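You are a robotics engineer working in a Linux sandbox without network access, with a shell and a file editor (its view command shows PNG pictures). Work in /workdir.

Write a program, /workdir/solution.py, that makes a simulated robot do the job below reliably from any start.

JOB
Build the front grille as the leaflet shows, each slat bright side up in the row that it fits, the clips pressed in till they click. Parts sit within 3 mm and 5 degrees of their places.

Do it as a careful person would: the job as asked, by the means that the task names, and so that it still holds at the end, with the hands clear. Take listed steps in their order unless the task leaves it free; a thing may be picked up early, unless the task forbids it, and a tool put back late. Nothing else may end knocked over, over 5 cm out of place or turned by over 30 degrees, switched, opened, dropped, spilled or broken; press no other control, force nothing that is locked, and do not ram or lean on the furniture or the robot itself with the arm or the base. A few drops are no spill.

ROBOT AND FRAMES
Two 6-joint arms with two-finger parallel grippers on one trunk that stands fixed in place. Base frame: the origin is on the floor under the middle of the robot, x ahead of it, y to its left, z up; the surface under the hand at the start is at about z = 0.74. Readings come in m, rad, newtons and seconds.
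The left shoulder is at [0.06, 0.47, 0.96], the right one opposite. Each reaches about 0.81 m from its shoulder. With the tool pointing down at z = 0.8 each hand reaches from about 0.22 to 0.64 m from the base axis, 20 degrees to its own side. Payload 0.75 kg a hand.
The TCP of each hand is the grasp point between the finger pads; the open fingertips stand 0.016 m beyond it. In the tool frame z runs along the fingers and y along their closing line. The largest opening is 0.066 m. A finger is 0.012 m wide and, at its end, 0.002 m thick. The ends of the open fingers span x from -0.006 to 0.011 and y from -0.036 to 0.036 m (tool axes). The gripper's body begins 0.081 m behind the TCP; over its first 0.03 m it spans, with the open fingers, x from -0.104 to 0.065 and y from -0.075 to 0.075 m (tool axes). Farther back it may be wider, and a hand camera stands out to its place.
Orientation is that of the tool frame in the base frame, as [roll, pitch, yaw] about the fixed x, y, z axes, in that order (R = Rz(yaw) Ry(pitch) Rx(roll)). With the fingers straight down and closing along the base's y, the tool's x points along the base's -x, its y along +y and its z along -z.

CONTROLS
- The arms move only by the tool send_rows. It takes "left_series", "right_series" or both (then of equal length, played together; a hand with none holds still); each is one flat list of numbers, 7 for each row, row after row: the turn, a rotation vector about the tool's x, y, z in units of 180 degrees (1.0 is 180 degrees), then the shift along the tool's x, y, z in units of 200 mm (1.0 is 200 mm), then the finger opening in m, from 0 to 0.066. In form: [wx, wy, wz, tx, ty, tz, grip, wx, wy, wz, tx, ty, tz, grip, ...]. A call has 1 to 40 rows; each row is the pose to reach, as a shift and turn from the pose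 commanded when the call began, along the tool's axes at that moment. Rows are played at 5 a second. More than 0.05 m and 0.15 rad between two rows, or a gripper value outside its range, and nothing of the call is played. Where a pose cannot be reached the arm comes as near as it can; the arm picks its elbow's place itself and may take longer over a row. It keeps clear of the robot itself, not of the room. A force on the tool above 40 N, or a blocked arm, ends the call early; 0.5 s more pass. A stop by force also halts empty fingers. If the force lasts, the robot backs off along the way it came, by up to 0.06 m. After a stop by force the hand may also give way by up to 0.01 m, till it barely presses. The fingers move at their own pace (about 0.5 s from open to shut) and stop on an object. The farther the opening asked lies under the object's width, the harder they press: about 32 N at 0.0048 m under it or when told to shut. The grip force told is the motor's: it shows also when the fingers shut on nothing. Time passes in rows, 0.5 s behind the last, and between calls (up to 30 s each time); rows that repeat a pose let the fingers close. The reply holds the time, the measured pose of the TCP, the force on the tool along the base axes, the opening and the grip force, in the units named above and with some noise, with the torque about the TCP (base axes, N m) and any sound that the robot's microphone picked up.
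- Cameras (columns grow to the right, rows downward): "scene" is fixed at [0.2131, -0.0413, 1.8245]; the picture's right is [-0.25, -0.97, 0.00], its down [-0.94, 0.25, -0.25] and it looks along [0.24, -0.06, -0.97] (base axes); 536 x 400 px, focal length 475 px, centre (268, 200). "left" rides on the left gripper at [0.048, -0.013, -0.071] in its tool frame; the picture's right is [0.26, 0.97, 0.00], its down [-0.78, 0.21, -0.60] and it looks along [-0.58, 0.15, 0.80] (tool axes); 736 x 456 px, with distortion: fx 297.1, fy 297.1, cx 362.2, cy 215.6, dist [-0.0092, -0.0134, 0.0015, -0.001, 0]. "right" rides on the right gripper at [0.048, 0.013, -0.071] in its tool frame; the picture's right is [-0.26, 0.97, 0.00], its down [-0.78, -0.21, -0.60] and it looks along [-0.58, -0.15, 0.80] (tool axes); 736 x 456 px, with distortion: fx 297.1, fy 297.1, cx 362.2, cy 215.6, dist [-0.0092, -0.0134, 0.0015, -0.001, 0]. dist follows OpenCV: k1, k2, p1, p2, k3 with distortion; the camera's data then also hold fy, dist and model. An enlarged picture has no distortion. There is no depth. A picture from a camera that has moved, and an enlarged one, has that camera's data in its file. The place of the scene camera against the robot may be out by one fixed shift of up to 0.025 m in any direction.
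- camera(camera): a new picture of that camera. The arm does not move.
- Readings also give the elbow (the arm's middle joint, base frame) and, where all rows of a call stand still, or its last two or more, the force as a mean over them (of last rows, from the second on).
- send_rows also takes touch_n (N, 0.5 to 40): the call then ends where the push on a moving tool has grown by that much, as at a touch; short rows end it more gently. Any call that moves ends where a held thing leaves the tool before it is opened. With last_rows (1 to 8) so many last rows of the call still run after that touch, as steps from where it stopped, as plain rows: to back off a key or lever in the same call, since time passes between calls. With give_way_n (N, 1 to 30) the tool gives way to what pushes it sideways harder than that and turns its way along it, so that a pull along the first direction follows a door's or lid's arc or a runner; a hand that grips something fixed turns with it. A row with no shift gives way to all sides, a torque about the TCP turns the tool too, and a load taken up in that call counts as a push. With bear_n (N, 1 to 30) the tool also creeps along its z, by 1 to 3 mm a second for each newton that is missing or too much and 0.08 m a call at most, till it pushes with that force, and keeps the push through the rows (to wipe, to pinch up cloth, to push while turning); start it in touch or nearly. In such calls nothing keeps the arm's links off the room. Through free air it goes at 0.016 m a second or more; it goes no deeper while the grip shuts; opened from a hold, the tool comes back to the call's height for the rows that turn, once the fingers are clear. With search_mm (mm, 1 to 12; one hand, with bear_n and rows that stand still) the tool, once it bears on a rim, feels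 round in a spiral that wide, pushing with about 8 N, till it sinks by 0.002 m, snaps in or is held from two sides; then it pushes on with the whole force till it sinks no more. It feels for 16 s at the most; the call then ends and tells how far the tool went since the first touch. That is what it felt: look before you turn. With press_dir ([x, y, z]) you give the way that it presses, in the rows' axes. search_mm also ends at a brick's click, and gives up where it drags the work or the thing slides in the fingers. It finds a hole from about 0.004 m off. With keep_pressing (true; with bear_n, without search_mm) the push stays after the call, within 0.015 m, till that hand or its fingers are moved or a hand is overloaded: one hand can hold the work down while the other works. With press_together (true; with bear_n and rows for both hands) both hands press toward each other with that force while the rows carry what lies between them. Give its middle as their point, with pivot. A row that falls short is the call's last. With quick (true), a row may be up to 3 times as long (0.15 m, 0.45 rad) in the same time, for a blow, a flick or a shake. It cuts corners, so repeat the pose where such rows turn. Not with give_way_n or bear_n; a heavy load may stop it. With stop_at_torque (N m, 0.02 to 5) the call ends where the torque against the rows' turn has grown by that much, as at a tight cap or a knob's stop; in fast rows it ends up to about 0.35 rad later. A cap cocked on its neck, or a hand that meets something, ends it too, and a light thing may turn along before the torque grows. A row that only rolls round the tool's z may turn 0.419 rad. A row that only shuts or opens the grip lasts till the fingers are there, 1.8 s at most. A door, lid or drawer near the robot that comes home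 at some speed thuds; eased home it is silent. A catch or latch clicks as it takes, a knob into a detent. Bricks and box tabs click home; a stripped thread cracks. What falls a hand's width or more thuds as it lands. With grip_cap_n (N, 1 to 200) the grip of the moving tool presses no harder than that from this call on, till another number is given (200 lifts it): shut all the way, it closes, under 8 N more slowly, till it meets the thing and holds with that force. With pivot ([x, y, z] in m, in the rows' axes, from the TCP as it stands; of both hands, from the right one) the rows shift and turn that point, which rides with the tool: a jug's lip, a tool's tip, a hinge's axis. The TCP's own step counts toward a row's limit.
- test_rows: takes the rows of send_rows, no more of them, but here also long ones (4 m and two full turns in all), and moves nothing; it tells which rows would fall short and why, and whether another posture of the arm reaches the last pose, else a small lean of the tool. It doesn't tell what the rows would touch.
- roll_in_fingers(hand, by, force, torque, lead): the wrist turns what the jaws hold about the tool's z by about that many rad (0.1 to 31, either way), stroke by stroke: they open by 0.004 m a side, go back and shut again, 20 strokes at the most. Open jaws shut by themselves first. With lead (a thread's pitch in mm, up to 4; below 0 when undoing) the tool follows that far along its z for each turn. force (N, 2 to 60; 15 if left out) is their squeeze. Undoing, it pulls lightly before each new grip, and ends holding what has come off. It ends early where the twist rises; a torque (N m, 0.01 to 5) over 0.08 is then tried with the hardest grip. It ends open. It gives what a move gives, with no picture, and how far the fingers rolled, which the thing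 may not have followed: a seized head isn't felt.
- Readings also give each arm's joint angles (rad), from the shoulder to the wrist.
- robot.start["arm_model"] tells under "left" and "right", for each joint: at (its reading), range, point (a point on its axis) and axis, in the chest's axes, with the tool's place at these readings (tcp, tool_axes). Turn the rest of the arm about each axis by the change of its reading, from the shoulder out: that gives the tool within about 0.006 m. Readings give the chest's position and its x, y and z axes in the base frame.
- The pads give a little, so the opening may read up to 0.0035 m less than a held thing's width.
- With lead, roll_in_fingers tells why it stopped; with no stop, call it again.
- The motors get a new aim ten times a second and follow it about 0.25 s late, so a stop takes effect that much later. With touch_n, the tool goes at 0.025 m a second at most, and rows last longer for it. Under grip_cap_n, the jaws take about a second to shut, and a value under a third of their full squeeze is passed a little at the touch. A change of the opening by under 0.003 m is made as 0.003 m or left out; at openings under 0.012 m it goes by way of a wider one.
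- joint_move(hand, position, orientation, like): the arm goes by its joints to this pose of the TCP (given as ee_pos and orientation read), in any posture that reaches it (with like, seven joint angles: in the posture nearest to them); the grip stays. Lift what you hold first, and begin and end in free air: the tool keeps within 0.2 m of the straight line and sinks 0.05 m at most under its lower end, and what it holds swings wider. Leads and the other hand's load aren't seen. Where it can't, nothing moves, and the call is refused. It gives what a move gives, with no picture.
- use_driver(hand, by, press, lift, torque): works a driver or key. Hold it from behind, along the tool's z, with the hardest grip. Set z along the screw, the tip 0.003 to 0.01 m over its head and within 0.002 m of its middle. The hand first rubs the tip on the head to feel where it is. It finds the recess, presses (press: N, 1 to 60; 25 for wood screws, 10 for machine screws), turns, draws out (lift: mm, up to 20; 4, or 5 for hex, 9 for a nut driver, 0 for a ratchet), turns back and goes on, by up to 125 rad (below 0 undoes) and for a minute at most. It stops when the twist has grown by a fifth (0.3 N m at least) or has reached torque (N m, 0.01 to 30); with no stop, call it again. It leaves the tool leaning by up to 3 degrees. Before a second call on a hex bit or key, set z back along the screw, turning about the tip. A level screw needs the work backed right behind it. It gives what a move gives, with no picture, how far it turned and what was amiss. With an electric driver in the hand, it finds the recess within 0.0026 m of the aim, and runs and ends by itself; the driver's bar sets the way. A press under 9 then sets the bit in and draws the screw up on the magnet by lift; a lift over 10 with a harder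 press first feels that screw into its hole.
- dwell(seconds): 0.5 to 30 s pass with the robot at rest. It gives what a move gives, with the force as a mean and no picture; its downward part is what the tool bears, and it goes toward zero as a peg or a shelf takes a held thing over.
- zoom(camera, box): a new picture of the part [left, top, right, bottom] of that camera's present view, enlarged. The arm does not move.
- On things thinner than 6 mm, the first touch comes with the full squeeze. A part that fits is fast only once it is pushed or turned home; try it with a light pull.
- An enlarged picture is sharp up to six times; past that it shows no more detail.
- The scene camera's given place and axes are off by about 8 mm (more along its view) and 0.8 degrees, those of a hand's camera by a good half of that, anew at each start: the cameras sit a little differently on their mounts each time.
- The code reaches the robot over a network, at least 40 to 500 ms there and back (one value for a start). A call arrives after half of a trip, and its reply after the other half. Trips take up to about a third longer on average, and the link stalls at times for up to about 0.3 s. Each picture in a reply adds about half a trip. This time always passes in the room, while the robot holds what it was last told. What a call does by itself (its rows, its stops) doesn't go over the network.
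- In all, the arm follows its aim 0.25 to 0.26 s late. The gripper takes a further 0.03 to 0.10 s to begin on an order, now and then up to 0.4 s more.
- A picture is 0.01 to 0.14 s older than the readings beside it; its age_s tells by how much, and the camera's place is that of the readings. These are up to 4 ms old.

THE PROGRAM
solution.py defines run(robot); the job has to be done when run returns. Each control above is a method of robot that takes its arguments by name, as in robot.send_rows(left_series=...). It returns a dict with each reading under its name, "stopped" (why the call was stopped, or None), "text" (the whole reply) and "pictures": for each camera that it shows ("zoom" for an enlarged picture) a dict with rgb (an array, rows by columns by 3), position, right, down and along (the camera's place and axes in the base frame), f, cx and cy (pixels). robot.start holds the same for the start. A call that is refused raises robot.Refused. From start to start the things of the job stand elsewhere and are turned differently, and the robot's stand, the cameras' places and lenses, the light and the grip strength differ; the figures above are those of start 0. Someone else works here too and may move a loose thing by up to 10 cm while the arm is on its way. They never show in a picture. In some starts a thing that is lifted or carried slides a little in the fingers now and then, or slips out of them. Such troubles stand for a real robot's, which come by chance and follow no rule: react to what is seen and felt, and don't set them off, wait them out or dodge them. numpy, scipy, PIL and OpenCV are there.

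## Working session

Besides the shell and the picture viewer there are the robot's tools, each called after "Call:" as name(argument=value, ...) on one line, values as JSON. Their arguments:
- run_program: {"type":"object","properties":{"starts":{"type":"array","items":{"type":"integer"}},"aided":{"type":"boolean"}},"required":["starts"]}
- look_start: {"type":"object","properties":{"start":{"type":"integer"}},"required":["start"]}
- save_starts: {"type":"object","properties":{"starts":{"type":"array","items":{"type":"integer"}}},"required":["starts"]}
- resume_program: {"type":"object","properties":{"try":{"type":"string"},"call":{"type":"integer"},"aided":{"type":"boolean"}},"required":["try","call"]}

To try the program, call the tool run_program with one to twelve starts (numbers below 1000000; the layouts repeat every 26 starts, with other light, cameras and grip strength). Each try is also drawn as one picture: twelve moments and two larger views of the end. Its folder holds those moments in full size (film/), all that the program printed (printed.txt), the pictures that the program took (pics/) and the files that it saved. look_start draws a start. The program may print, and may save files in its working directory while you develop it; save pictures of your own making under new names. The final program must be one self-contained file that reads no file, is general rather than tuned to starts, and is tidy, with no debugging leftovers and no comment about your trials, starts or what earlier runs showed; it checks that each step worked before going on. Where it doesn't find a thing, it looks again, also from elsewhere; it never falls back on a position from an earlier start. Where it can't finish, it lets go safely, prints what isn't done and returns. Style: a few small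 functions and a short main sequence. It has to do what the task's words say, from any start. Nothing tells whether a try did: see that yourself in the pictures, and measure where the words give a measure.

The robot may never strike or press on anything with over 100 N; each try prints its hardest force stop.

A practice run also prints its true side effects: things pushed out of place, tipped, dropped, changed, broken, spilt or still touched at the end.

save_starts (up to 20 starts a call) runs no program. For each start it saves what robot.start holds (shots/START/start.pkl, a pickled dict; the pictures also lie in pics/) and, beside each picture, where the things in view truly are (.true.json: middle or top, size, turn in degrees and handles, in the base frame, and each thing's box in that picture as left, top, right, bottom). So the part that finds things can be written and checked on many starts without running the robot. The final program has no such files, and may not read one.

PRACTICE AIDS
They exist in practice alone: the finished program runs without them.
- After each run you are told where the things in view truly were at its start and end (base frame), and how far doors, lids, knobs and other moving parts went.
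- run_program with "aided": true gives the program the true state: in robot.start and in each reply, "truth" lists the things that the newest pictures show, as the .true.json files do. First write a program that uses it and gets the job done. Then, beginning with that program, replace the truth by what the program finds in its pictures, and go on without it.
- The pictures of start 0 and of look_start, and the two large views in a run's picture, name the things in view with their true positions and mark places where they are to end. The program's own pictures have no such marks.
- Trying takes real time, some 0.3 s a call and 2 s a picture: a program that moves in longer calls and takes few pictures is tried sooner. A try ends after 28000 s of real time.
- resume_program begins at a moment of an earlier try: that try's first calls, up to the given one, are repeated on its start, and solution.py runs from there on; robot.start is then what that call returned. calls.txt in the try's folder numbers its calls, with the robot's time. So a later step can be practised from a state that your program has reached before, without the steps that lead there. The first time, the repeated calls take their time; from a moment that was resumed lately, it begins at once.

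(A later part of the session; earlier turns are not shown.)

```bash
cd /workdir; ls; ls src; wc -l src/*; cat src/a_geometry.py src/b_view.py src/c_arm.py
```

```text
dev
mk.sh
old
pics
runs
shots
solution.py
src
start0
tmp
a_geometry.py
b_view.py
c_arm.py
d_calibrate.py
e_parts.py
f_bench.py
g_plan.py
h_hands.py
i_job.py
x_clips.py
x_dev.py
x_drop.py
x_far.py
x_full.py
x_hand.py
x_jam.py
x_look.py
x_noise.py
x_rec.py
x_rec1.py
x_rep.py
x_res.py
x_scene.py
x_side.py
x_slat.py
x_sq.py
x_sur.py
x_survey.py
x_wig.py
   127 src/a_geometry.py
   182 src/b_view.py
   190 src/c_arm.py
   173 src/d_calibrate.py
   253 src/e_parts.py
   238 src/f_bench.py
   173 src/g_plan.py
   199 src/h_hands.py
   382 src/i_job.py
    10 src/x_clips.py
    35 src/x_dev.py
    37 src/x_drop.py
    53 src/x_far.py
     8 src/x_full.py
    12 src/x_hand.py
    17 src/x_jam.py
    15 src/x_look.py
    50 src/x_noise.py
     5 src/x_rec.py
     9 src/x_rec1.py
    24 src/x_rep.py
    22 src/x_res.py
     4 src/x_scene.py
     8 src/x_side.py
    52 src/x_slat.py
     8 src/x_sq.py
    69 src/x_sur.py
    34 src/x_survey.py
    14 src/x_wig.py
  2403 total
"""Builds the front grille: five slats, the surround and four push clips.

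The arms calibrate themselves on the frame's honeycomb. Parts are found with the scene
camera, measured with the hand cameras, and looked at again after every step.
Poses are 4x4 matrices; lengths are in metres.
"""
import collections
import contextlib
import copy
import heapq
import itertools
from functools import lru_cache, partial

import cv2
import numpy as np
from numpy.linalg import inv, norm
from scipy.optimize import least_squares, minimize
from scipy.spatial import ConvexHull, cKDTree
from scipy.spatial.transform import Rotation

TABLE = 0.74
X, Y, Z = np.eye(3)


class Trouble(Exception):
    """A step did not go as planned."""


# ---------------------------------------------------------------- geometry

def pose(position=(0, 0, 0), turn=(0, 0, 0)):
    T = np.eye(4)
    T[:3, :3] = cv2.Rodrigues(np.array(turn, float))[0]
    T[:3, 3] = position
    return T


def turned(axis, degrees):
    return pose(turn=np.multiply(axis, np.radians(degrees)))


def turn_of(T):
    return cv2.Rodrigues(np.ascontiguousarray(T[:3, :3]))[0].ravel()


def apply(T, points):
    return np.asarray(points) @ T[:3, :3].T + T[:3, 3]


def stepped(T, step):
    """T shifted by step[:3] and turned about its own origin by step[3:], in world axes."""
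    return pose(T[:3, 3] + step[:3], step[3:]) @ pose(-T[:3, 3]) @ T


def step_to(A, B):
    return np.r_[B[:3, 3] - A[:3, 3], turn_of(B @ inv(A))]


def raised(T, height):
    return pose(height * Z) @ T


def unit(vector):
    return vector / norm(vector, axis=-1, keepdims=True)


def axes_along(position, way):
    """The pose whose x axis points that way and whose y axis is level."""
    T, level = pose(position), unit(np.cross(Z, way))
    T[:3, :3] = np.c_[unit(way), level, np.cross(unit(way), level)]
    return T


def yaw_of(T):
    return np.arctan2(T[1, 0], T[0, 0])


def prism(corners, low, high):
    return np.array([[x, y, z] for z in (low, high) for x, y in corners])


def rectangle(half_x, half_y):
    return np.array([[1, 1], [-1, 1], [-1, -1], [1, -1]]) * [half_x, half_y]


def box(low, high):
    return np.array(list(itertools.product(*zip(low, high))), float)


def circle(radius, count=16):
    angles = np.arange(count) * 2 * np.pi / count
    return radius * np.c_[np.cos(angles), np.sin(angles)]


def along(starts, ends, spacing):
    """Evenly spaced points on segments, and each point's direction."""
    points, ways = [], []
    for a, b in zip(starts, ends):
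        count = max(1, round(norm(b - a) / spacing))
        points.append(a + np.outer((np.arange(count) + 0.5) / count, b - a))
        ways.append(np.tile(unit(b - a), (count, 1)))
    return np.vstack(points), np.vstack(ways)


class Body:
    """Convex solids, each given by its corners."""

    def __init__(self, solids):
        self.solids = solids
        hulls = [ConvexHull(corners) for corners in solids]
        self.planes = [np.unique(hull.equations.round(7), axis=0) for hull in hulls]
        edges = [hull.points[sorted(pair)] for hull in hulls for face in hull.simplices
                 for pair in itertools.combinations(face, 2)]
        points = [np.linspace(a, b, 2 + min(20, int(norm(b - a) / 0.006))) for a, b in edges]
        self.points = np.unique(np.vstack(points).round(6), axis=0)
        self.middle = (self.points.min(axis=0) + self.points.max(axis=0)) / 2
        self.radius = norm(self.points - self.middle, axis=1).max()

    def distance(self, points):
        return min((planes[:, :3] @ points.T + planes[:, 3:]).max(axis=0).min() for planes in self.planes)


def gap(a, A, b, B):
    """How far the body a at the pose A is from b at B; below zero where they overlap."""
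    T = inv(B) @ A
    apart = norm(apply(T, a.middle) - b.middle) - a.radius - b.radius
    return apart if apart > 0.03 else min(b.distance(apply(T, a.points)), a.distance(apply(inv(T), b.points)))
# ---------------------------------------------------------------- pictures

AREA = np.array([[0.2, -0.8], [0.8, 0.8]])


def camera_pose(picture):
    u, _, v = np.linalg.svd(np.c_[picture["right"], picture["down"], picture["along"]])
    T = pose(picture["position"])
    T[:3, :3] = u @ v
    return T


class View:
    """A picture with the corrected pose of its camera."""

    def __init__(self, picture, T):
        self.T, self.f = T, picture["f"]
        self.centre = np.array([picture["cx"], picture["cy"]]) - 0.5
        self.dist = picture.get("dist", np.zeros(5))
        self.rgb = cv2.GaussianBlur(picture["rgb"].astype(np.float32), (0, 0), 0.6)
        self.light = self.rgb.mean(axis=2)
        self.warmth = self.rgb[..., 0] - self.rgb[..., 2]

    def project(self, points):
        x, y, z = np.moveaxis(apply(inv(self.T), points), -1, 0)
        z = np.maximum(z, 1e-6)
        x, y = x / z, y / z
        k1, k2, p1, p2, _ = self.dist
        r2 = np.minimum(x * x + y * y, 3)
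        k = 1 + k1 * r2 + k2 * r2 * r2
        bent = [x * k + 2 * p1 * x * y + p2 * (r2 + 2 * x * x),
                y * k + 2 * p2 * x * y + p1 * (r2 + 2 * y * y)]
        return np.stack(bent, axis=-1) * self.f + self.centre

    def sample(self, image, pixels):
        """The image at a two-dimensional array of pixels; NaN outside the picture."""
        pixels = np.clip(pixels, -9, 9999).astype(np.float32)
        return cv2.remap(image, pixels, None, cv2.INTER_LINEAR, borderValue=(np.nan,) * 3)

    def without(self, T, solids, margin, keep=False):
        """A copy in which convex solids at T are blanked out, but for the pixels to keep."""
        mask = np.zeros(self.light.shape, np.uint8)
        for corners in solids:
            points = apply(T, along(*silhouette(self, T, [corners]), 0.002)[0])
            pixels = self.project(points[apply(inv(self.T), points)[:, 2] > 0.004])
            if len(pixels):
                cv2.fillConvexPoly(mask, cv2.convexHull(np.int32(pixels)), 1)
        mask = cv2.dilate(mask, np.ones((2 * margin + 1,) * 2)) > keep
        view = copy.copy(self)
        view.rgb = np.where(mask[..., None], np.float32(np.nan), self.rgb)
        view.light, view.warmth = view.rgb.mean(axis=2), view.rgb[..., 0] - view.rgb[..., 2]
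        return view


def changes(view, earlier):
    """The pixels in which two pictures of a fixed camera differ."""
    ratio = cv2.GaussianBlur(np.log((view.light + 15) / (earlier.light + 15)), (0, 0), 1.5)
    return cv2.dilate(np.uint8(abs(ratio - np.median(ratio)) > 0.2), np.ones((3, 3)))


def usual(view, image):
    """The image's value on the bare table."""
    top = view.sample(np.dstack([image, view.warmth / (view.light + 20)]), view.project(grid(*AREA, TABLE, 0.005)))
    return np.median(top[..., 0][top[..., 1] > 0.12])


def greyness(view):
    """One on metal, paper and black plastic; zero on the table."""
    return np.nan_to_num(np.clip(1.5 - 2 * view.warmth / usual(view, view.warmth), 0, 1))


def blackness(view):
    return np.clip(2.5 - 4 * view.rgb[..., 0] / usual(view, view.rgb[..., 0]), 0, 1)


def duskiness(view):
    """One on a clip's shade, which is lighter than the honeycomb and darker than the slats."""
    shade = view.rgb[..., 0] / usual(view, view.rgb[..., 0])
    return np.minimum(shade / 0.04 - 0.75, 3 - shade / 0.15).clip(0, 1)


def yellowness(view):
    return np.nan_to_num(view.warmth / (view.rgb[..., 0] + 20))


def narrow(view, image, width):
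    """The image without the things in it that are wider than width."""
    radius = int(width / 2 * view.f / (view.T[2, 3] - TABLE) * abs(view.T[2, 2]))
    return cv2.morphologyEx(image, cv2.MORPH_TOPHAT, np.ones((2 * radius + 1,) * 2))


def grid(low, high, height, cell):
    xs, ys = np.meshgrid(np.arange(low[0], high[0], cell), np.arange(low[1], high[1], cell))
    return np.dstack([xs, ys, np.full(xs.shape, height)])


def silhouette(view, T, solids):
    """The outlines of convex solids as segments that have the outside on their left."""
    starts, ends = [], []
    for corners in solids:
        seen = apply(inv(view.T) @ T, corners)
        flat = (seen[:, :2] / np.maximum(seen[:, 2:], 0.005)).astype(np.float32)
        hull = cv2.convexHull(flat, returnPoints=False).ravel()
        starts += list(corners[hull])
        ends += list(corners[np.roll(hull, -1)])
    return starts, ends


def find_edges(view, image, points, ways, reach):
    """Where the image rises most steeply outward, near each point of an outline."""
    pixels = view.project(points)
    ahead = unit(view.project(points + 1e-4 * ways) - pixels + 1e-9)
    outward = ahead[:, ::-1] * [1, -1]
    offsets = np.arange(-reach - 1, reach + 1.1, 0.5)
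    lines = pixels[:, None] + offsets[:, None] * outward[:, None]
    profile = sum(view.sample(image, lines + k * ahead[:, None]) for k in (-1, 0, 1)) / 3
    rise = np.nan_to_num(profile[:, 4:] - profile[:, :-4])
    peak = np.clip(rise.argmax(axis=1), 1, rise.shape[1] - 2)
    before, best, after = (rise[np.arange(len(peak)), peak + k] for k in (-1, 0, 1))
    fine = np.clip(0.25 * (after - before) / np.maximum(2 * best - before - after, 1e-6), -0.5, 0.5)
    return pixels + (offsets[peak + 2] + fine)[:, None] * outward, outward, best


def fit_outline(T, views, outline, image_of, spread, reaches, spacing=0.004):
    """Refines the pose T until outline(view, T) lies on the edges in the pictures.

    spread is the uncertainty of T in its own axes. Returns the pose and the share of the
    visible outline that is borne out.
    """
    step, spread = np.zeros(6), np.asarray(spread, float) + 1e-9
    images = [image_of(view) for view in views]

    def at(step):
        return T @ pose(step[:3] * spread[:3], step[3:] * spread[3:])

    def misses(step):
        return np.concatenate([((view.project(apply(at(step), points)) - found) * outward).sum(axis=1)
                               for view, points, found, outward in matches])

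    for reach in reaches:
        matches, visible, now = [], 0, at(step)
        for view, image in zip(views, images):
            points, ways = along(*outline(view, now), spacing)
            seen = np.isfinite(view.sample(image, view.project(apply(now, points))[None])[0])
            found, outward, rise = find_edges(view, image, apply(now, points), ways @ now[:3, :3].T, reach)
            good = seen & (rise > max(4, 0.35 * np.percentile(rise, 90)))
            matches.append((view, points[good], found[good], outward[good]))
            visible += seen.sum()
        step = least_squares(lambda s: np.r_[misses(s), s], step, loss="cauchy",
                             f_scale=max(0.7, reach / 5)).x
    return at(step), (np.abs(misses(step)) < 1.2).sum() / max(visible, 12)


def shows(view, T, solids):
    """Whether the view leaves little doubt against grey solids being at T."""
    cores = [apply(T, (corners + corners.mean(axis=0)) / 2) for corners in solids]
    tops = np.vstack([core[core[:, 2] > core[:, 2].mean()] for core in cores])
    grey = view.sample(greyness(view) + 0 * view.light, view.project(tops)[None])
    return (grey < 0.5).sum() <= 0.3 * np.isfinite(grey).sum()


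def best_matches(view, image, area, height, cell, polygons, yaws, margin):
    """The flat poses at which a shape stands out from its surroundings, with scores, best first."""
    def stamp(canvas, T, corner):
        corners = [np.int32(16 * (p @ T[:2, :2].T + T[:2, 3] - corner) / cell) for p in polygons]
        for polygon in corners:
            cv2.fillPoly(canvas, [polygon], 1, shift=4)
        return canvas, cv2.dilate(canvas, np.ones((2 * round(margin / cell) + 1,) * 2))

    top = np.nan_to_num(view.sample(image, view.project(grid(*area, height, cell))))
    radius = int((max(norm(p, axis=1).max() for p in polygons) + margin) / cell) + 2
    best, best_yaw = np.full(top.shape, -1.0), np.zeros(top.shape)
    for yaw in yaws:
        shape, wider = stamp(np.zeros((2 * radius + 1,) * 2, np.uint8), turned(Z, yaw), -radius * cell)
        kernel = shape / shape.sum() - (wider - shape) / (wider - shape).sum()
        score = cv2.filter2D(top, -1, kernel, borderType=cv2.BORDER_CONSTANT)
        best_yaw[score > best], best = yaw, np.maximum(best, score)
    while True:
        row, column = np.unravel_index(best.argmax(), best.shape)
        T = pose([*(area[0] + cell * np.array([column, row])), height]) @ turned(Z, best_yaw[row, column])
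        yield best[row, column], T
        best[stamp(np.zeros(top.shape, np.uint8), T, area[0])[1] > 0] = best[row, column] = -1
# ---------------------------------------------------------------- arms

UPPER_ARM, FOREARM, HAND = np.array([0.05955, 0, 0.3]), 0.3, 0.199744
LOW = np.array([-2.0, -1.7, 0.5, -2.9, 0.25, -2.95])
HIGH = np.array([2.0, 1.2, 2.3, 2.9, 1.9, 2.95])
LEEWAY = np.array([0.1, 0.015, 0.25, 0.08, 0.1, 0.06])
DOWN = turned(Y, 180)
OPEN, SHUT = 0.066, 0.003
FINGER = np.array([[15.7, -1.5, 8.3, 2.2], [-10, -10.7, 13.5, 13.3],
                   [-30, -18, 22, 24], [-74, -33, 34, 31]]) / 1000
FINGER_SIDE = np.array([[-1.5, 15.7], [8.3, 15.7], [17.3, -30], [7.8, -30], [2.1, -1.6], [-8.4, -30], [-18.9, -30]]) / 1000


def finger_solids(width):
    """Each finger as convex pieces between its cross-sections (z, x from, x to, thickness)."""
    rings = [[[x, width / 2 + y, z] for x in (near, far) for y in (0, thick)] for z, near, far, thick in FINGER]
    return [np.array(a + b) * [1, side, 1] for a, b in zip(rings, rings[1:]) for side in (1, -1)]


def forward(shoulder, q):
    T = pose(shoulder, q[0] * Z) @ pose(turn=q[1] * Y) @ pose(UPPER_ARM, (q[2] - np.pi / 2) * Y)
    T = T @ pose(FOREARM * X, q[3] * X) @ pose(turn=q[4] * Y) @ pose(turn=q[5] * X)
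    return T @ pose(HAND * X, np.pi / 2 * Y)


def inverse(shoulder, T):
    """Joint angles with the elbow up and the wrist bent down; None if out of reach."""
    x, y, z = T[:3, 3] - HAND * T[:3, 2] - shoulder
    upper, span, kink = norm(UPPER_ARM), norm([x, y, z]), np.arctan2(UPPER_ARM[0], UPPER_ARM[2])
    if not 0.1 < span < upper + FOREARM - 1e-5:
        return None
    lift = np.arccos((upper ** 2 + span ** 2 - FOREARM ** 2) / (2 * upper * span))
    bend = np.arccos((upper ** 2 + FOREARM ** 2 - span ** 2) / (2 * upper * FOREARM))
    q = [np.arctan2(y, x), np.arctan2(np.hypot(x, y), z) - lift - kink, np.pi - bend + kink]
    M = pose(turn=(np.pi / 2 - q[1] - q[2]) * Y) @ pose(turn=-q[0] * Z) @ T
    wrist = [np.arctan2(M[1, 2], -M[2, 2]), np.arccos(M[0, 2]), np.arctan2(M[0, 1], -M[0, 0])]
    return np.array(q + wrist)


class Arm:
    """One arm. Poses are true ones; joint angles are those that the motors read."""

    def __init__(self, robot, side):
        self.robot, self.side = robot, side
        self.shoulder = np.array([0.06, 0.47 if side == "left" else -0.47, 0.96])
        self.base, self.offsets, self.tip = np.eye(4), np.zeros(6), np.eye(4)
        self.clicks = 0
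        self.take(robot.start)
        self.given_mount = inv(self.read) @ camera_pose(robot.start["pictures"][side])
        self.mount = self.given_mount
        self.grip, self.load, self.grasp = OPEN, None, None
        self.way, self.error = np.zeros(6), np.zeros(6)
        self.parked = np.array([1.5 * np.sign(self.shoulder[1]), 0.3, 1.2, 0, 1.5, 0])
        self.aim, self.goal, self.lost = None, self.q, True

    def take(self, reply):
        self.reply = reply
        turn = Rotation.from_euler("xyz", reply[self.side + "_orientation"]).as_rotvec()
        self.read = pose(reply[self.side + "_ee_pos"], turn)
        self.q = inverse(self.shoulder, self.read)
        self.width = reply[self.side + "_grip_width"]
        self.clicks += "snap" in str(reply.get("heard"))

    def tool(self, q=None):
        return self.base @ forward(self.shoulder, (self.q if q is None else q) + self.offsets) @ self.tip

    def solve(self, T, leeway=0):
        q = inverse(self.shoulder, inv(self.base) @ T @ inv(self.tip))
        if q is None:
            return None
        q = q - self.offsets
        return q if (q > LOW - leeway).all() and (q < HIGH + leeway).all() else None

    def command(self, q):
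        """The pose to command so that sag and friction leave the joints at q."""
        reach = norm((forward(self.shoulder, q)[:3, 3] - self.shoulder)[:2])
        sag = np.array([0, 0.038, 0.019, 0, 0.004, 0]) * reach
        friction = np.array([0.005, 0.026 * reach, 0.007, 0.002, 0.003, 0.004])
        return forward(self.shoulder, q - sag + friction * self.way - self.error)

    def jump(self, q):
        """Goes to q by the joints, which also makes the commanded pose known."""
        self.way, self.error = np.zeros(6), np.zeros(6)
        aim, mirror = self.command(q), -1 if self.side == "left" else 1
        self.take(self.robot.joint_move(
            hand=self.side, position=aim[:3, 3].tolist(),
            orientation=Rotation.from_matrix(aim[:3, :3]).as_euler("xyz").tolist(),
            like=(np.insert(q, 2, 0) * [mirror, 1, 1, 1, mirror, 1, mirror]).tolist()))
        self.aim, self.goal, self.lost = aim, q, False

    def send(self, aims, **options):
        """Plays commanded poses; tells whether all of them were played."""
        rows, last = [], self.aim
        for aim in aims:
            step = step_to(last, aim)
            count = int(max(norm(step[:3]) / 0.048, norm(step[3:]) / 0.145)) + 1
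            rows += [stepped(last, step * (k + 1) / count) for k in range(count)]
            last = aim
        for first in range(0, len(rows), 40):
            moves = [inv(self.aim) @ row for row in rows[first:first + 40]]
            series = [[*turn_of(move) / np.pi, *move[:3, 3] / 0.2, self.grip] for move in moves]
            self.take(self.robot.send_rows(**{self.side + "_series": np.ravel(series).tolist()},
                                           **options))
            self.aim = self.aim @ moves[-1]
            if self.reply["stopped"]:
                self.aim, self.goal, self.lost = self.read, self.q, True
                return False
        return True

    def follow(self, path, rest=None, **options):
        aims = []
        for q in path:
            self.way = np.clip(self.way + (q - self.goal) / 0.002, -1, 1)
            self.goal = q
            aims.append(self.command(q))
        if rest is not None:
            aims.append(aims[-1])
            self.way = rest
        return self.send(aims + [self.command(self.goal)], **options)

    def swing(self, a, b, pace=0.04):
        """Rows of joint angles from a to b that start and end gently."""
        probes = [self.tool(a + (b - a) * t) for t in np.linspace(0, 1, 9)]
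        steps = np.array([step_to(A, B) for A, B in zip(probes, probes[1:])])
        size = np.maximum(norm(steps[:, :3], axis=1), 0.3 * norm(steps[:, 3:], axis=1)).max()
        count = int(8 * size / pace) + 1
        shares = np.cumsum([0.5] + [1] * (count - 1) + [0.5]) / count
        return [a + (b - a) * share for share in shares]

    def line(self, B, pace):
        """Rows of joint angles for a straight move."""
        A = self.tool(self.goal)
        step = step_to(A, B)
        count = int(max(norm(step[:3]), 0.2 * norm(step[3:])) / pace) + 1
        path = [self.solve(stepped(A, step * (k + 1) / count), LEEWAY) for k in range(count)]
        if any(q is None for q in path):
            raise Trouble("a straight move is out of reach")
        return path

    def slide(self, T, pace=0.006):
        return self.follow(self.line(T, pace))

    def settle(self, T, onward):
        """Comes to rest at T with each joint's friction taken up toward the pose onward; tells whether it got there."""
        q, beyond = self.solve(T, LEEWAY), self.solve(onward, LEEWAY)
        if q is None or beyond is None:
            raise Trouble("a pose is out of reach")
        run_up = np.sign(beyond - q) * [0.010, 0.016, 0.012, 0.012, 0.012, 0.016]
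        for count in (1, 2, 3):
            if not self.follow([q - run_up * share for share in (1, 1, 0.7, 0.4, 0.15, 0)], np.clip((beyond - q) / 0.008, -1, 1)):
                return False
            self.error = self.error + (self.q - q) / count
        LOG('settle', mm(step_to(self.tool(), T)))
        return True

    def close_in(self, target, way):
        """Comes to target() by a smooth move along way, anew if it ends a little off; returns how far off it is."""
        shift = np.zeros(3)
        for count in range(4):
            start = pose(shift - way) @ target()
            if not (self.slide(start) and self.settle(start, pose(way) @ start) and self.slide(pose(shift) @ target(), 0.005)):
                return np.inf
            miss = step_to(self.tool(), target())[:3]
            weighed = norm(miss @ target()[:3, :3] * [1, 0.5, 1])
            LOG('miss', mm(miss), mm(weighed))
            if not 0.0017 + 0.0005 * count < weighed < 0.008:
                break
            shift += np.clip(0.6 * miss, -0.0015, 0.0015)
        return weighed

    def rest(self):
        self.send([self.aim] * 2)

    def set_grip(self, width, **options):
        self.grip = min(width, OPEN)
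        return self.send([self.aim] * 2, **options)

    def look(self, window=None):
        if window is None:
            picture = self.robot.camera(camera=self.side)["pictures"][self.side]
        else:
            picture = self.robot.zoom(camera=self.side, box=list(window))["pictures"]["zoom"]
        view = View(picture, self.tool() @ self.mount)
        view.q, view.width = self.q, self.width
        return view

    def unfingered(self, view):
        return view.without(view.T @ inv(self.mount), finger_solids(view.width), 5)
```

```bash
cd /workdir; cat src/d_calibrate.py src/e_parts.py
```

```text
# ---------------------------------------------------------------- calibration

FRAME_OUTLINE = np.array([[191.5, 99.5], [-191.5, 99.5], [-148, -99.5], [148, -99.5]]) / 1000
FRAME_HEIGHT, FLOOR = 0.029, 0.004
CELL = np.array([0.009715, 0.00865])
FIRST_CELL = -CELL / [2, 3]
GAZE = pose(turn=-0.26 * Y)


def frame_edges(view, T):
    return silhouette(view, T, [prism(FRAME_OUTLINE, 0, FRAME_HEIGHT)])


def nearest_cell(points):
    """The honeycomb's lattice vectors nearest to the given ones."""
    row = np.round(points[..., 1] / CELL[1])
    column = np.round(points[..., 0] / CELL[0] - row / 2) + row / 2
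    return np.stack([column, row], axis=-1) * CELL


def find_cells(view, frame, threshold):
    """The middles of the honeycomb's cells in the frame's axes, as the view's pose has them."""
    pixel, half, corner = 0.0005, 12, np.array([-0.2, -0.12])
    patch = grid([-half * pixel] * 2, [(half + 0.5) * pixel] * 2, 0, pixel)[..., :2]
    sides = np.abs((patch - nearest_cell(patch)) @ circle(1, 6).T).max(axis=2)
    cell = cv2.GaussianBlur(np.float32(np.clip((sides - 0.0039) / pixel, 0, 1)), (0, 0), 1.2)
    floor = view.sample(np.log(view.light + 8), view.project(apply(frame, grid(corner, -corner, FLOOR, pixel))))
    score = cv2.matchTemplate(cv2.GaussianBlur(np.nan_to_num(floor), (0, 0), 0.7), cell, cv2.TM_CCOEFF_NORMED)
    peaks = (score == cv2.dilate(score, np.ones((11, 11)))) & (score > threshold) & (score < 0.999)
    v, u = np.array(np.nonzero(peaks[1:-1, 1:-1])) + 1
    before, after = np.c_[score[v, u - 1], score[v - 1, u]], np.c_[score[v, u + 1], score[v + 1, u]]
    fine = 0.5 * (after - before) / (2 * score[v, u, None] - before - after + 1e-9)
    return corner + (np.c_[u, v] + fine + half) * pixel


def link_cells(cells):
    """The largest patch of neighbouring cells, and where each lies in an exact lattice."""
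    steps = nearest_cell(circle(CELL[0], 6))
    gaps, neighbours = cKDTree(cells).query(cells[:, None] + steps)
    best, left = {}, set(range(len(cells)))
    while len(left) > len(best):
        queue = [left.pop()]
        patch = {queue[0]: np.zeros(2)}
        for i in queue:
            for step, gap, j in zip(steps, gaps[i], neighbours[i]):
                if gap < 0.0022 and j in left:
                    left.remove(j)
                    queue.append(j)
                    patch[j] = patch[i] + step
        best = max(best, patch, key=len)
    seen, exact = cells[list(best)], np.array(list(best.values()))
    return seen, exact + nearest_cell((seen - exact).mean(axis=0) - FIRST_CELL) + FIRST_CELL


def aim_by_honeycomb(view, frame):
    """Corrects the view's pose, up to whole cells; tells whether that worked."""
    def on_floor(cells):
        return apply(frame, np.insert(cells, 2, FLOOR, axis=1))

    def misses(step):
        view.T = stepped(start, step)
        return (view.project(on_floor(exact)) - pixels).ravel()

    for threshold in (0.45, 0.65, 0.7):
        cells = find_cells(view, frame, threshold)
        if len(cells) < 50:
            return False
        seen, exact = link_cells(cells)
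        start, pixels = view.T, view.project(on_floor(seen))
        step = least_squares(misses, np.zeros(6), loss="soft_l1", f_scale=0.3, x_scale=0.01).x
        miss = np.median(np.abs(misses(step)))
    return len(seen) >= 50 and miss < 0.15


def fit_arm(arm, views, level_weight):
    """Fits the joint offsets, the base and the camera's mount to the measured camera poses."""
    spread = np.r_[[0.1] * 6, 0.03, 0.03, 0.01, 0.02, 0.02, 0.04, [0.02] * 6]
    weights = np.r_[level_weight, level_weight, 1, 0.25, 0.25, 0.25] / 0.0002

    def misses(x):
        offsets, base, step = (x * spread).reshape(3, 6)
        arm.offsets, arm.mount = offsets, stepped(arm.given_mount, step)
        arm.base = stepped(pose(arm.shoulder), base) @ pose(-arm.shoulder)
        return np.array([step_to(arm.tool(view.q) @ arm.mount, view.T) * weights for view in views])

    x = least_squares(lambda x: np.r_[misses(x).ravel(), x], np.zeros(18), loss="soft_l1", f_scale=2).x
    return np.abs(misses(x)).max(axis=1)


def finger_edges(view, _):
    """The straight edges of both fingertips that the hand's camera sees against the table."""
    corners = np.array([[7.5, 0, 15.7], [-1.5, 0, 15.7], [-17.8, 4.5, -30], [13.5, 13.25, -10], [8.3, 2.1, 15.7]])
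    a = corners / 1000 + (view.width / 2 - 0.0001) * Y
    b = a * [1, -1, 1]
    return [*a[[1, 2, 4]], *b[[0, 1, 3]]], [*a[[0, 1, 3]], *b[[1, 2, 4]]]


def viewpoints(arm, frame, count, rng):
    """Well spread arm postures from which the hand's camera sees the honeycomb."""
    postures = []
    for _ in range(1500):
        tilt, spin = rng.uniform(-0.65, 0.65, 2), rng.uniform(-np.pi, np.pi)
        middle = apply(frame, [rng.uniform(-0.05, 0.05), 0, 0])
        gaze = pose(middle, [*tilt, 0]) @ pose(rng.uniform(0.2, 0.28) * Z, spin * Z) @ DOWN
        T = gaze @ inv(GAZE) @ pose(-arm.mount[:3, 3])
        q = arm.solve(T)
        if q is not None and norm(tilt) < 0.65 and abs(q[5]) < 2.4 and 0.29 < T[0, 3] < 0.55 and T[2, 3] > TABLE + 0.11:
            postures.append(q)
    if len(postures) < count:
        raise Trouble(f"the {arm.side} hand cannot look at the frame")
    postures = np.array(postures)
    scaled = postures / postures.std(axis=0)
    chosen = [0]
    while len(chosen) < count:
        chosen.append(cKDTree(scaled[chosen]).query(scaled)[0].argmax())
    return sorted(postures[chosen], key=lambda q: q[5])


def count_cells(arm, views, frame):
    """Shifts the views by whole cells till they agree with each other and with the frame's outline."""
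    def contrast(shift):
        T, total = pose(frame[:3, :2] @ shift) @ frame, 0
        for view, (points, ways) in zip(views, outlines):
            rise = find_edges(view, view.light, apply(T, points), ways @ T[:3, :3].T, 1)[2]
            total += np.clip(rise - 15, 0, 25).sum()
        return total

    misses = [step_to(view.T, arm.tool(view.q) @ arm.mount)[:3] @ frame[:3, :2] for view in views]
    for view, miss in zip(views, misses):
        view.T = pose(frame[:3, :2] @ nearest_cell(miss - misses[0] + nearest_cell(misses[0]))) @ view.T
    outlines = [along(*frame_edges(view, frame), 0.01) for view in views]
    shifts = np.unique(nearest_cell(grid([-0.06] * 2, [0.06] * 2, 0, 0.004)).reshape(-1, 2), axis=0)
    shift = max(shifts, key=contrast)
    for view in views:
        view.T = pose(-frame[:3, :2] @ shift) @ view.T


def watch_honeycomb(bench, arm, frame):
    """Views of the honeycomb from many postures, each with its camera's pose worked out."""
    views = []
    for q in viewpoints(arm, frame, 11, np.random.default_rng(0)):
        bench.travel(arm, q)
        arm.rest()
        view = arm.look()
        if aim_by_honeycomb(view, frame):
            views.append(view)
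    return views


def calibrate(arm, views, frame):
    """Makes the true pose of the arm's camera known against the frame."""
    fit_arm(arm, views, 0)
    views = [arm.unfingered(view) for view in views]
    count_cells(arm, views, frame)
    misses = fit_arm(arm, views, 1)
    LOG('calibrated', arm.side, len(views), misses.round(1))
    return np.median(misses) < 4


def find_fingers(bench, arm):
    """Makes the fingers' true place known against the hand's camera."""
    spot = pose([0.42, 1.3 * arm.shoulder[1], TABLE + 0.14]) @ DOWN
    bench.travel(arm, arm.solve(spot))
    views = []
    for width in (0.04, OPEN):
        arm.set_grip(width)
        views.append(arm.look((184, 90, 552, 318)))
        views[-1].T = arm.mount
    fingers, share = fit_outline(np.eye(4), views, finger_edges, lambda view: view.light,
                                 [0.001] * 3 + [0.004, 0.004, 0.05], (20, 8, 3, 3), 0.001)
    LOG('fingers', round(share, 2), mm(step_to(np.eye(4), fingers)))
    if share > 0.5:
        arm.tip, arm.mount = fingers, inv(fingers) @ arm.mount
# ---------------------------------------------------------------- finding things

SLAT_LENGTHS = [0.330, 0.318, 0.306, 0.294, 0.282]
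SURROUND_OUTER = np.array([[186, 95], [-186, 95], [-145, -95], [145, -95]]) / 1000
SURROUND_INNER = np.array([[155, 75], [-155, 75], [-123, -75], [123, -75]]) / 1000
SURROUND_HEIGHT = 0.015
RAILS = [np.r_[SURROUND_OUTER[[k - 1, k]], SURROUND_INNER[[k, k - 1]]] for k in range(4)]
SURROUND_SOLIDS = [prism(rail, 0, SURROUND_HEIGHT) for rail in RAILS]
HOLES = [[0.1517, 0.085], [-0.1517, 0.085], [0.1143, -0.085], [-0.1143, -0.085]]
CLIP_SOLIDS = [prism(circle(0.0087), 0, 0.0098), prism(circle(0.0031, 8), -0.026, 0)]
POSTS = 0.055 * np.outer([-1.5, -0.5, 0.5, 1.5], X)
STAND_SOLIDS = [prism(rectangle(0.103, 0.024), 0, 0.003)] + [prism(rectangle(0.0083, 0.0083), 0, 0.034) + p for p in POSTS]
REST_BARS = [rectangle(0.007, 0.095) + [x, 0] for x in (-0.085, 0.085)]
LEAFLET_SOLID = np.array([[x, y, z] for x, z in ((0, 0), (0.193, 0), (0.085, 0.275)) for y in (-0.21, 0.21)])


def spot(view, image, height, cell, polygons, yaws, area=AREA):
    """The score and the pose on the table of the best match for a shape at this height."""
    score, T = next(best_matches(view, image, area, TABLE + height, cell, polygons, yaws, 0.012))
    return score, raised(T, -height)


def off_frame(view):
    """Low on the dark frame, and no higher on anything else than on the table."""
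    image = view.warmth + view.light / 2
    return np.minimum(image, usual(view, image))


def spot_frame(view, area, spread):
    """The pose of the dark blot that is most like the frame, and the share of its outline that is borne out."""
    blots = best_matches(view, narrow(view, greyness(view), 0.3), area, TABLE + FRAME_HEIGHT / 2, 0.004,
                         [FRAME_OUTLINE], range(0, 360, 3), 0.012)
    inside, fits = grid([-0.12, -0.05], [0.12, 0.05], FLOOR, 0.004), []
    for (score, guess), spin in itertools.product(itertools.islice(blots, 4), (0, 180)):
        guess = raised(guess, -FRAME_HEIGHT / 2) @ turned(Z, spin)
        T, share = fit_outline(guess, [view], frame_edges, off_frame, spread, (14, 6, 3, 3))
        dark = np.nan_to_num(view.sample(blackness(view), view.project(apply(T, inside)))).mean()
        fits.append((score * dark * share ** 2, T, share))
    return max(fits, key=lambda fit: fit[0])[1:]


def fit_stand(views, T, reach):
    return fit_outline(T, views, lambda view, T: silhouette(view, T, STAND_SOLIDS), lambda view: -view.warmth,
                       [0.003, 0.003, 0, 0, 0, 0.03], (reach, 3, 2), 0.002)[0]


def spot_stand(view):
    image = np.clip(4 * yellowness(view) - 1.6, 0, 1)
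    score, T = spot(view, image, 0.005, 0.002, [STAND_SOLIDS[0][:4, :2]], range(0, 180, 3))
    return score, fit_stand([view], T, 5)


def spot_rest(view):
    image = np.clip(np.nan_to_num(view.warmth) / usual(view, view.warmth) - 1, 0, 0.3) / 0.3
    return spot(view, image * (yellowness(view) < 0.55), 0.012, 0.002, REST_BARS, range(0, 180, 3))


def spot_leaflet(view, frame):
    """The leaflet's front edge beyond the frame, with table before it and paper behind it."""
    pale = np.clip(1.6 - 2 * yellowness(view) / usual(view, yellowness(view)), 0, 1)
    image, options = pale - narrow(view, pale, 0.05), []
    for yaw in range(-40, 41, 2):
        spots = apply(pose([0.72, 0, TABLE]) @ turned(Z, yaw), grid([-0.3, -0.7], [0.3, 0.7], 0, 0.004))
        strips = cv2.blur(np.nan_to_num(view.sample(image, view.project(spots))), (5, 105))
        rise = np.roll(strips, -3, axis=1) - np.roll(strips, 3, axis=1)
        score = (rise - spots[..., 0] + 0.7) * (abs(spots[..., :2] - [0.74, frame[1, 3]]) < [0.12, 0.25]).all(axis=2)
        options.append((score.max(), pose(spots.reshape(-1, 3)[score.argmax()]) @ turned(Z, yaw)))
    return max(options, key=lambda option: option[0])


def spot_surround(view):
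    return spot(view, narrow(view, greyness(view), 0.07), SURROUND_HEIGHT, 0.004, RAILS, range(0, 360, 3))


def spot_slats(view, area=AREA):
    """Rough poses and lengths of the grey bars in a view."""
    image, steps, found = narrow(view, greyness(view), 0.05), np.arange(-0.25, 0.25, 0.001), []
    for score, T in best_matches(view, image, area, TABLE + 0.024, 0.002, [rectangle(0.13, 0.004)],
                                 np.arange(0, 180, 1.5), min(0.02, 0.012 / view.T[2, 2] ** 2)):
        if score < 0.3:
            return found
        lines = apply(T, np.outer(steps, X) + 0.003 * np.outer([-1, 0, 1], Y)[:, None])
        bare = steps[~(view.sample(image, view.project(lines)).max(axis=0) > 0.5)]
        start, end = bare[bare < 0].max(initial=-1), bare[bare >= 0].min(initial=1)
        if 0.2 < end - start < 0.4:
            found.append((T @ pose((start + end) / 2 * X), end - start))


def spot_clips(view):
    """Rough places of small black things: those that stand free, then those next to what is blanked out."""
    for blank in (1, 0):
        image = narrow(view, np.nan_to_num(blackness(view), nan=blank), 0.04) * np.isfinite(view.light)
        matches = best_matches(view, image, AREA, TABLE + 0.02, 0.002, [circle(0.007)], [0], 0.014)
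        yield from ((T[:3, 3], not blank) for score, T in itertools.islice(matches, 6) if score > 0.45 and T[0, 3] > 0.24)


def spot_fallen_clip(view, frame):
    """The score and place of the best clip-coloured blot on the grille, long stripes aside."""
    spots = grid([-0.163, -0.093], [0.163, 0.093], 0.028, 0.001)
    spots[..., 0] *= 1 + 1.5 * spots[..., 1]
    top = np.nan_to_num(view.sample(duskiness(view), view.project(apply(frame, spots))))
    top -= np.maximum(*(cv2.morphologyEx(top, cv2.MORPH_OPEN, np.ones(line)) for line in ((1, 45), (45, 1))))
    scores = cv2.blur(top, (13, 13))
    return scores.max(), apply(frame, spots.reshape(-1, 3)[scores.argmax()])


def end_choices(views, T, width):
    """For each height, where the top of a bar along T's x axis may end, and how well that stands out in the views."""
    def mean(x, y, long, wide):
        blurred = cv2.blur(colour, (round(long / cell) | 1, round(wide / cell) | 1))
        return np.roll(blurred, (-round(y / cell), -round(x / cell)), (0, 1))

    cell = 0.0004
    for height in np.arange(-0.018, 0.0201, 0.001):
        spots, scores = apply(T, grid([0.1, -0.018], [0.2, 0.018], height, cell)), []
        for view in views:
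            colour = view.sample(view.colour, view.project(spots))
            hidden, colour = np.isnan(colour[..., 0]), np.nan_to_num(colour)
            inside = mean(-0.007, 0, 0.01, width - 0.001)
            left, right = (norm(inside - mean(-0.007, side * (width / 2 + 0.0012), 0.01, 0.002), axis=2) for side in (1, -1))
            edge = norm(mean(-0.0008, 0, 0.0012, width - 0.002) - mean(0.0008, 0, 0.0012, width - 0.002), axis=2)
            scores.append(np.where(cv2.dilate(np.uint8(hidden), np.ones((5, 9))), -9, (left * right * edge ** 2) ** (1 / 8)))
        total, spots = np.mean(scores, axis=0)[26:-26, 32:-8], spots[26:-26, 32:-8]
        yield total.max(), spots.reshape(-1, 3)[total.argmax()]


def bar_ends(views, T, width):
    """The scores and places of both ends of the bar's top; in doubt, the bar lies level."""
    pairs = itertools.product(*(end_choices(views, T @ turned(Z, way), width) for way in (180, 0)))
    (a, start), (b, end) = max(pairs, key=lambda pair: pair[0][0] + pair[1][0] - 12 * abs(pair[0][1] - pair[1][1])[2])
    return np.array([a, b]), start, end


def measure_slat(views, T):
    """The pose and the nominal length of the slat whose top is near T; None if the views show none."""
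    def shine(across):
        line = apply(T, np.outer(np.linspace(-0.1, 0.1, 20), X) + across * Y)
        return np.nanmedian([view.sample(view.light, view.project(line)[None]) / usual(view, view.light) for view in views])

    for view in views:
        view.colour = np.dstack([0.4 * view.light, view.warmth])
    (scores, start, end), wide = bar_ends(views, T, 0.01), bar_ends(views, T, 0.016)
    T, roll, depth = axes_along((start + end) / 2, end - start), 0, 0.007
    LOG('shine', round(shine(0), 2), np.round([*scores, *wide[0]], 1))
    if shine(0) < 0.4:
        roll, depth = 180, 0.008
        if wide[0].sum() > scores.sum() - 0.5:
            scores, start, end = wide
            T, depth = axes_along((start + end) / 2, end - start), 0.005
            roll = 90 * np.sign(shine(-0.006) - shine(0.006))
    misses = np.abs(np.array(SLAT_LENGTHS) - 0.003 - norm(end - start))
    LOG('slat', mm(norm(end - start)), roll, mm(T[2, 3] - TABLE), mm(T[2, 0]))
    if misses.min() < 0.005 and scores.min() > 3.3:
        return T @ pose(-depth * Z) @ turned(X, roll), SLAT_LENGTHS[misses.argmin()]


def surround_edges(*_):
    outer, inner = (np.insert(corners, 2, SURROUND_HEIGHT, axis=1) for corners in (SURROUND_OUTER[::-1], SURROUND_INNER))
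    return np.r_[outer, inner], np.r_[np.roll(outer, -1, axis=0), np.roll(inner, -1, axis=0)]


def clip_edges(view, T):
    return silhouette(view, T, [CLIP_SOLIDS[0], CLIP_SOLIDS[1] * [1, 1, 0.8] - 0.005 * Z])


def redness(view):
    return view.rgb[..., 0]


def measure_clips(views, near):
    """The poses of the clips around a point, the nearest first."""
    def black(points, radius):
        shades, seen = [], 0
        for view in views:
            size, pixels = 1 + int(2 * radius * view.f / norm(view.T[:3, 3] - near)), view.project(points)
            shades.append(view.sample(cv2.blur(np.nan_to_num(blackness(view), nan=0.8), (size, size)), pixels))
            seen += np.isfinite(view.sample(view.light, pixels))
        shades = np.nan_to_num(shades)
        return (shades.min(axis=0) + shades.mean(axis=0)) / 2 * (seen >= 2)

    def fit(guess, outline, tilt):
        return fit_outline(guess @ pose(-0.005 * Z), views, outline, redness, [0.003] * 3 + [tilt, tilt, 0], (8, 4, 3, 3), 0.0015)

    spots = np.vstack([grid(near[:2] - 0.045, near[:2] + 0.045, TABLE + z, 0.0015) for z in np.arange(0.006, 0.044, 0.002)])
    scores, clips = black(spots, 0.007), []
    while scores.max() > 0.6:
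        head = spots.reshape(-1, 3)[scores.argmax()]
        if head[2] > TABLE + 0.028:
            T, share = fit(pose(head), lambda view, T: silhouette(view, T, CLIP_SOLIDS[:1]), 0)
            if abs(T[2, 3] - TABLE - 0.0335) < 0.003:
                T[2, 3] = TABLE + 0.0365
        else:
            lying = [pose(head) @ turned(Z, yaw) @ turned(Y, 80) for yaw in range(0, 360, 5)]
            shanks = np.array([apply(T, np.outer(np.linspace(-0.029, -0.009, 9), Z)) for T in lying])
            T, share = max(fit(lying[black(shanks, 0.002).mean(axis=1).argmax()], clip_edges, 0.15),
                           fit(pose(head) @ DOWN, clip_edges, 0.03), key=lambda option: option[1])
        LOG('clip', round(scores.max(), 2), round(share, 2), mm(T[:3, 3] - [0, 0, TABLE]), T[:3, 2].round(2))
        if share > 0.28 and share + scores.max() > 1.22:
            clips.append(axes_along(T[:3, 3], -T[:3, 2]) @ turned(Y, -90) if abs(T[2, 2]) < 0.9 else T)
        scores[norm(spots[..., :2] - head[:2], axis=-1) < 0.016] = 0
    return sorted(clips, key=lambda T: norm(T[:2, 3] - near[:2]))


def measure_fallen_clip(views, near):
    """The pose, at any tilt, of a clip on the grille near a point; None if the views show none."""
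    def cover(T):
        total = 0
        for view, image in zip(views, images):
            mask = np.zeros(image.shape, np.uint8)
            for solid in CLIP_SOLIDS:
                cv2.fillConvexPoly(mask, cv2.convexHull(np.int32(16 * view.project(apply(T, solid)))), 1, shift=4)
            total += image[mask > 0].sum() * (norm(view.T[:3, 3] - near) / view.f) ** 2
        return total / len(views) / 0.0003 - 30 * max(0, TABLE + 0.005 - apply(T, -0.026 * Z)[2])

    def at(step):
        return rough @ pose(0.003 * step[:3], [*0.2 * step[3:], 0])

    images = [np.nan_to_num(duskiness(view)) for view in views]
    images = [image - cv2.blur(image, (61, 61)) - 0.2 for image in images]
    spots = np.vstack([grid(near[:2] - 0.025, near[:2] + 0.025, TABLE + z, 0.0015) for z in np.arange(0.01, 0.052, 0.0015)])
    shades = [view.sample(cv2.blur(image, (25, 25)), view.project(spots)) for view, image in zip(views, images)]
    head = pose(spots.reshape(-1, 3)[np.nan_to_num(shades).sum(axis=0).argmax()])
    rough = max((head @ turned(Z, yaw) @ turned(Y, tilt) @ pose(-0.005 * Z)
                 for tilt in range(10, 180, 15) for yaw in range(0, 360, 10)), key=cover)
    T = at(minimize(lambda step: -cover(at(step)), np.zeros(5), method="Nelder-Mead",
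                    options={"initial_simplex": np.eye(6, 5), "xatol": 0.03, "fatol": 0.002}).x)
    LOG('fallen', round(cover(T), 2), mm(T[:3, 3] - [0, 0, TABLE]), T[:3, 2].round(2))
    if cover(T) < 0.2:
        return None
    if T[2, 2] > 0 and apply(T, 0.005 * Z)[2] < TABLE + 0.0235:  # between the slats, where only its top is lit
        T[2, 2:] = 0.22, TABLE + FLOOR + 0.0083
    return axes_along(T[:3, 3], -T[:3, 2]) @ turned(Y, -90)


def measure_held(view, tool, held):
    """Where a clip lies in the fingers, from a side view; None if the view does not show it."""
    def match(image, polygons, cell, yaws):
        return next(best_matches(view, image, np.array([[-0.06] * 2, [0.06] * 2]), 0, cell, polygons, yaws, 0.002))

    low, high = np.percentile(redness(view), (3, 70))
    dark, side = np.clip(1 - 2 * (redness(view) - low) / (high - low), -0.5, 0.5), turned(X, 90)
    view.T = inv(tool @ side) @ view.T
    clear, fingers = match(dark, [FINGER_SIDE], 0.0002, np.arange(-3, 3.1, 0.5))
    view.T = inv(fingers) @ view.T
    dark[np.isnan(view.without(inv(side), finger_solids(0.01), 2).light)] = 0
    head = side @ pose(apply(inv(side) @ held, 0.005 * Z) * [1, 1, 0])
    shapes = [apply(inv(head) @ held, solid)[:, :2] for solid in CLIP_SOLIDS]
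    shapes = [shape[ConvexHull(shape).vertices] for shape in shapes]
    rough = np.degrees(yaw_of(match(dark, shapes, 0.0006, range(0, 360, 4))[1]))
    score, seen = match(dark, shapes, 0.0002, rough + np.arange(-4, 4.1, 0.5))
    LOG('held', round(clear, 2), round(score, 2), mm(step_to(inv(side) @ head, seen)[:2]), round(np.degrees(yaw_of(seen))), mm(fingers[:2, 3]))
    if clear > 0.55 and score > 0.35 and norm(apply(side, seen[:3, 3]) - TIP) < 0.03:
        return side @ seen @ inv(head) @ held
```

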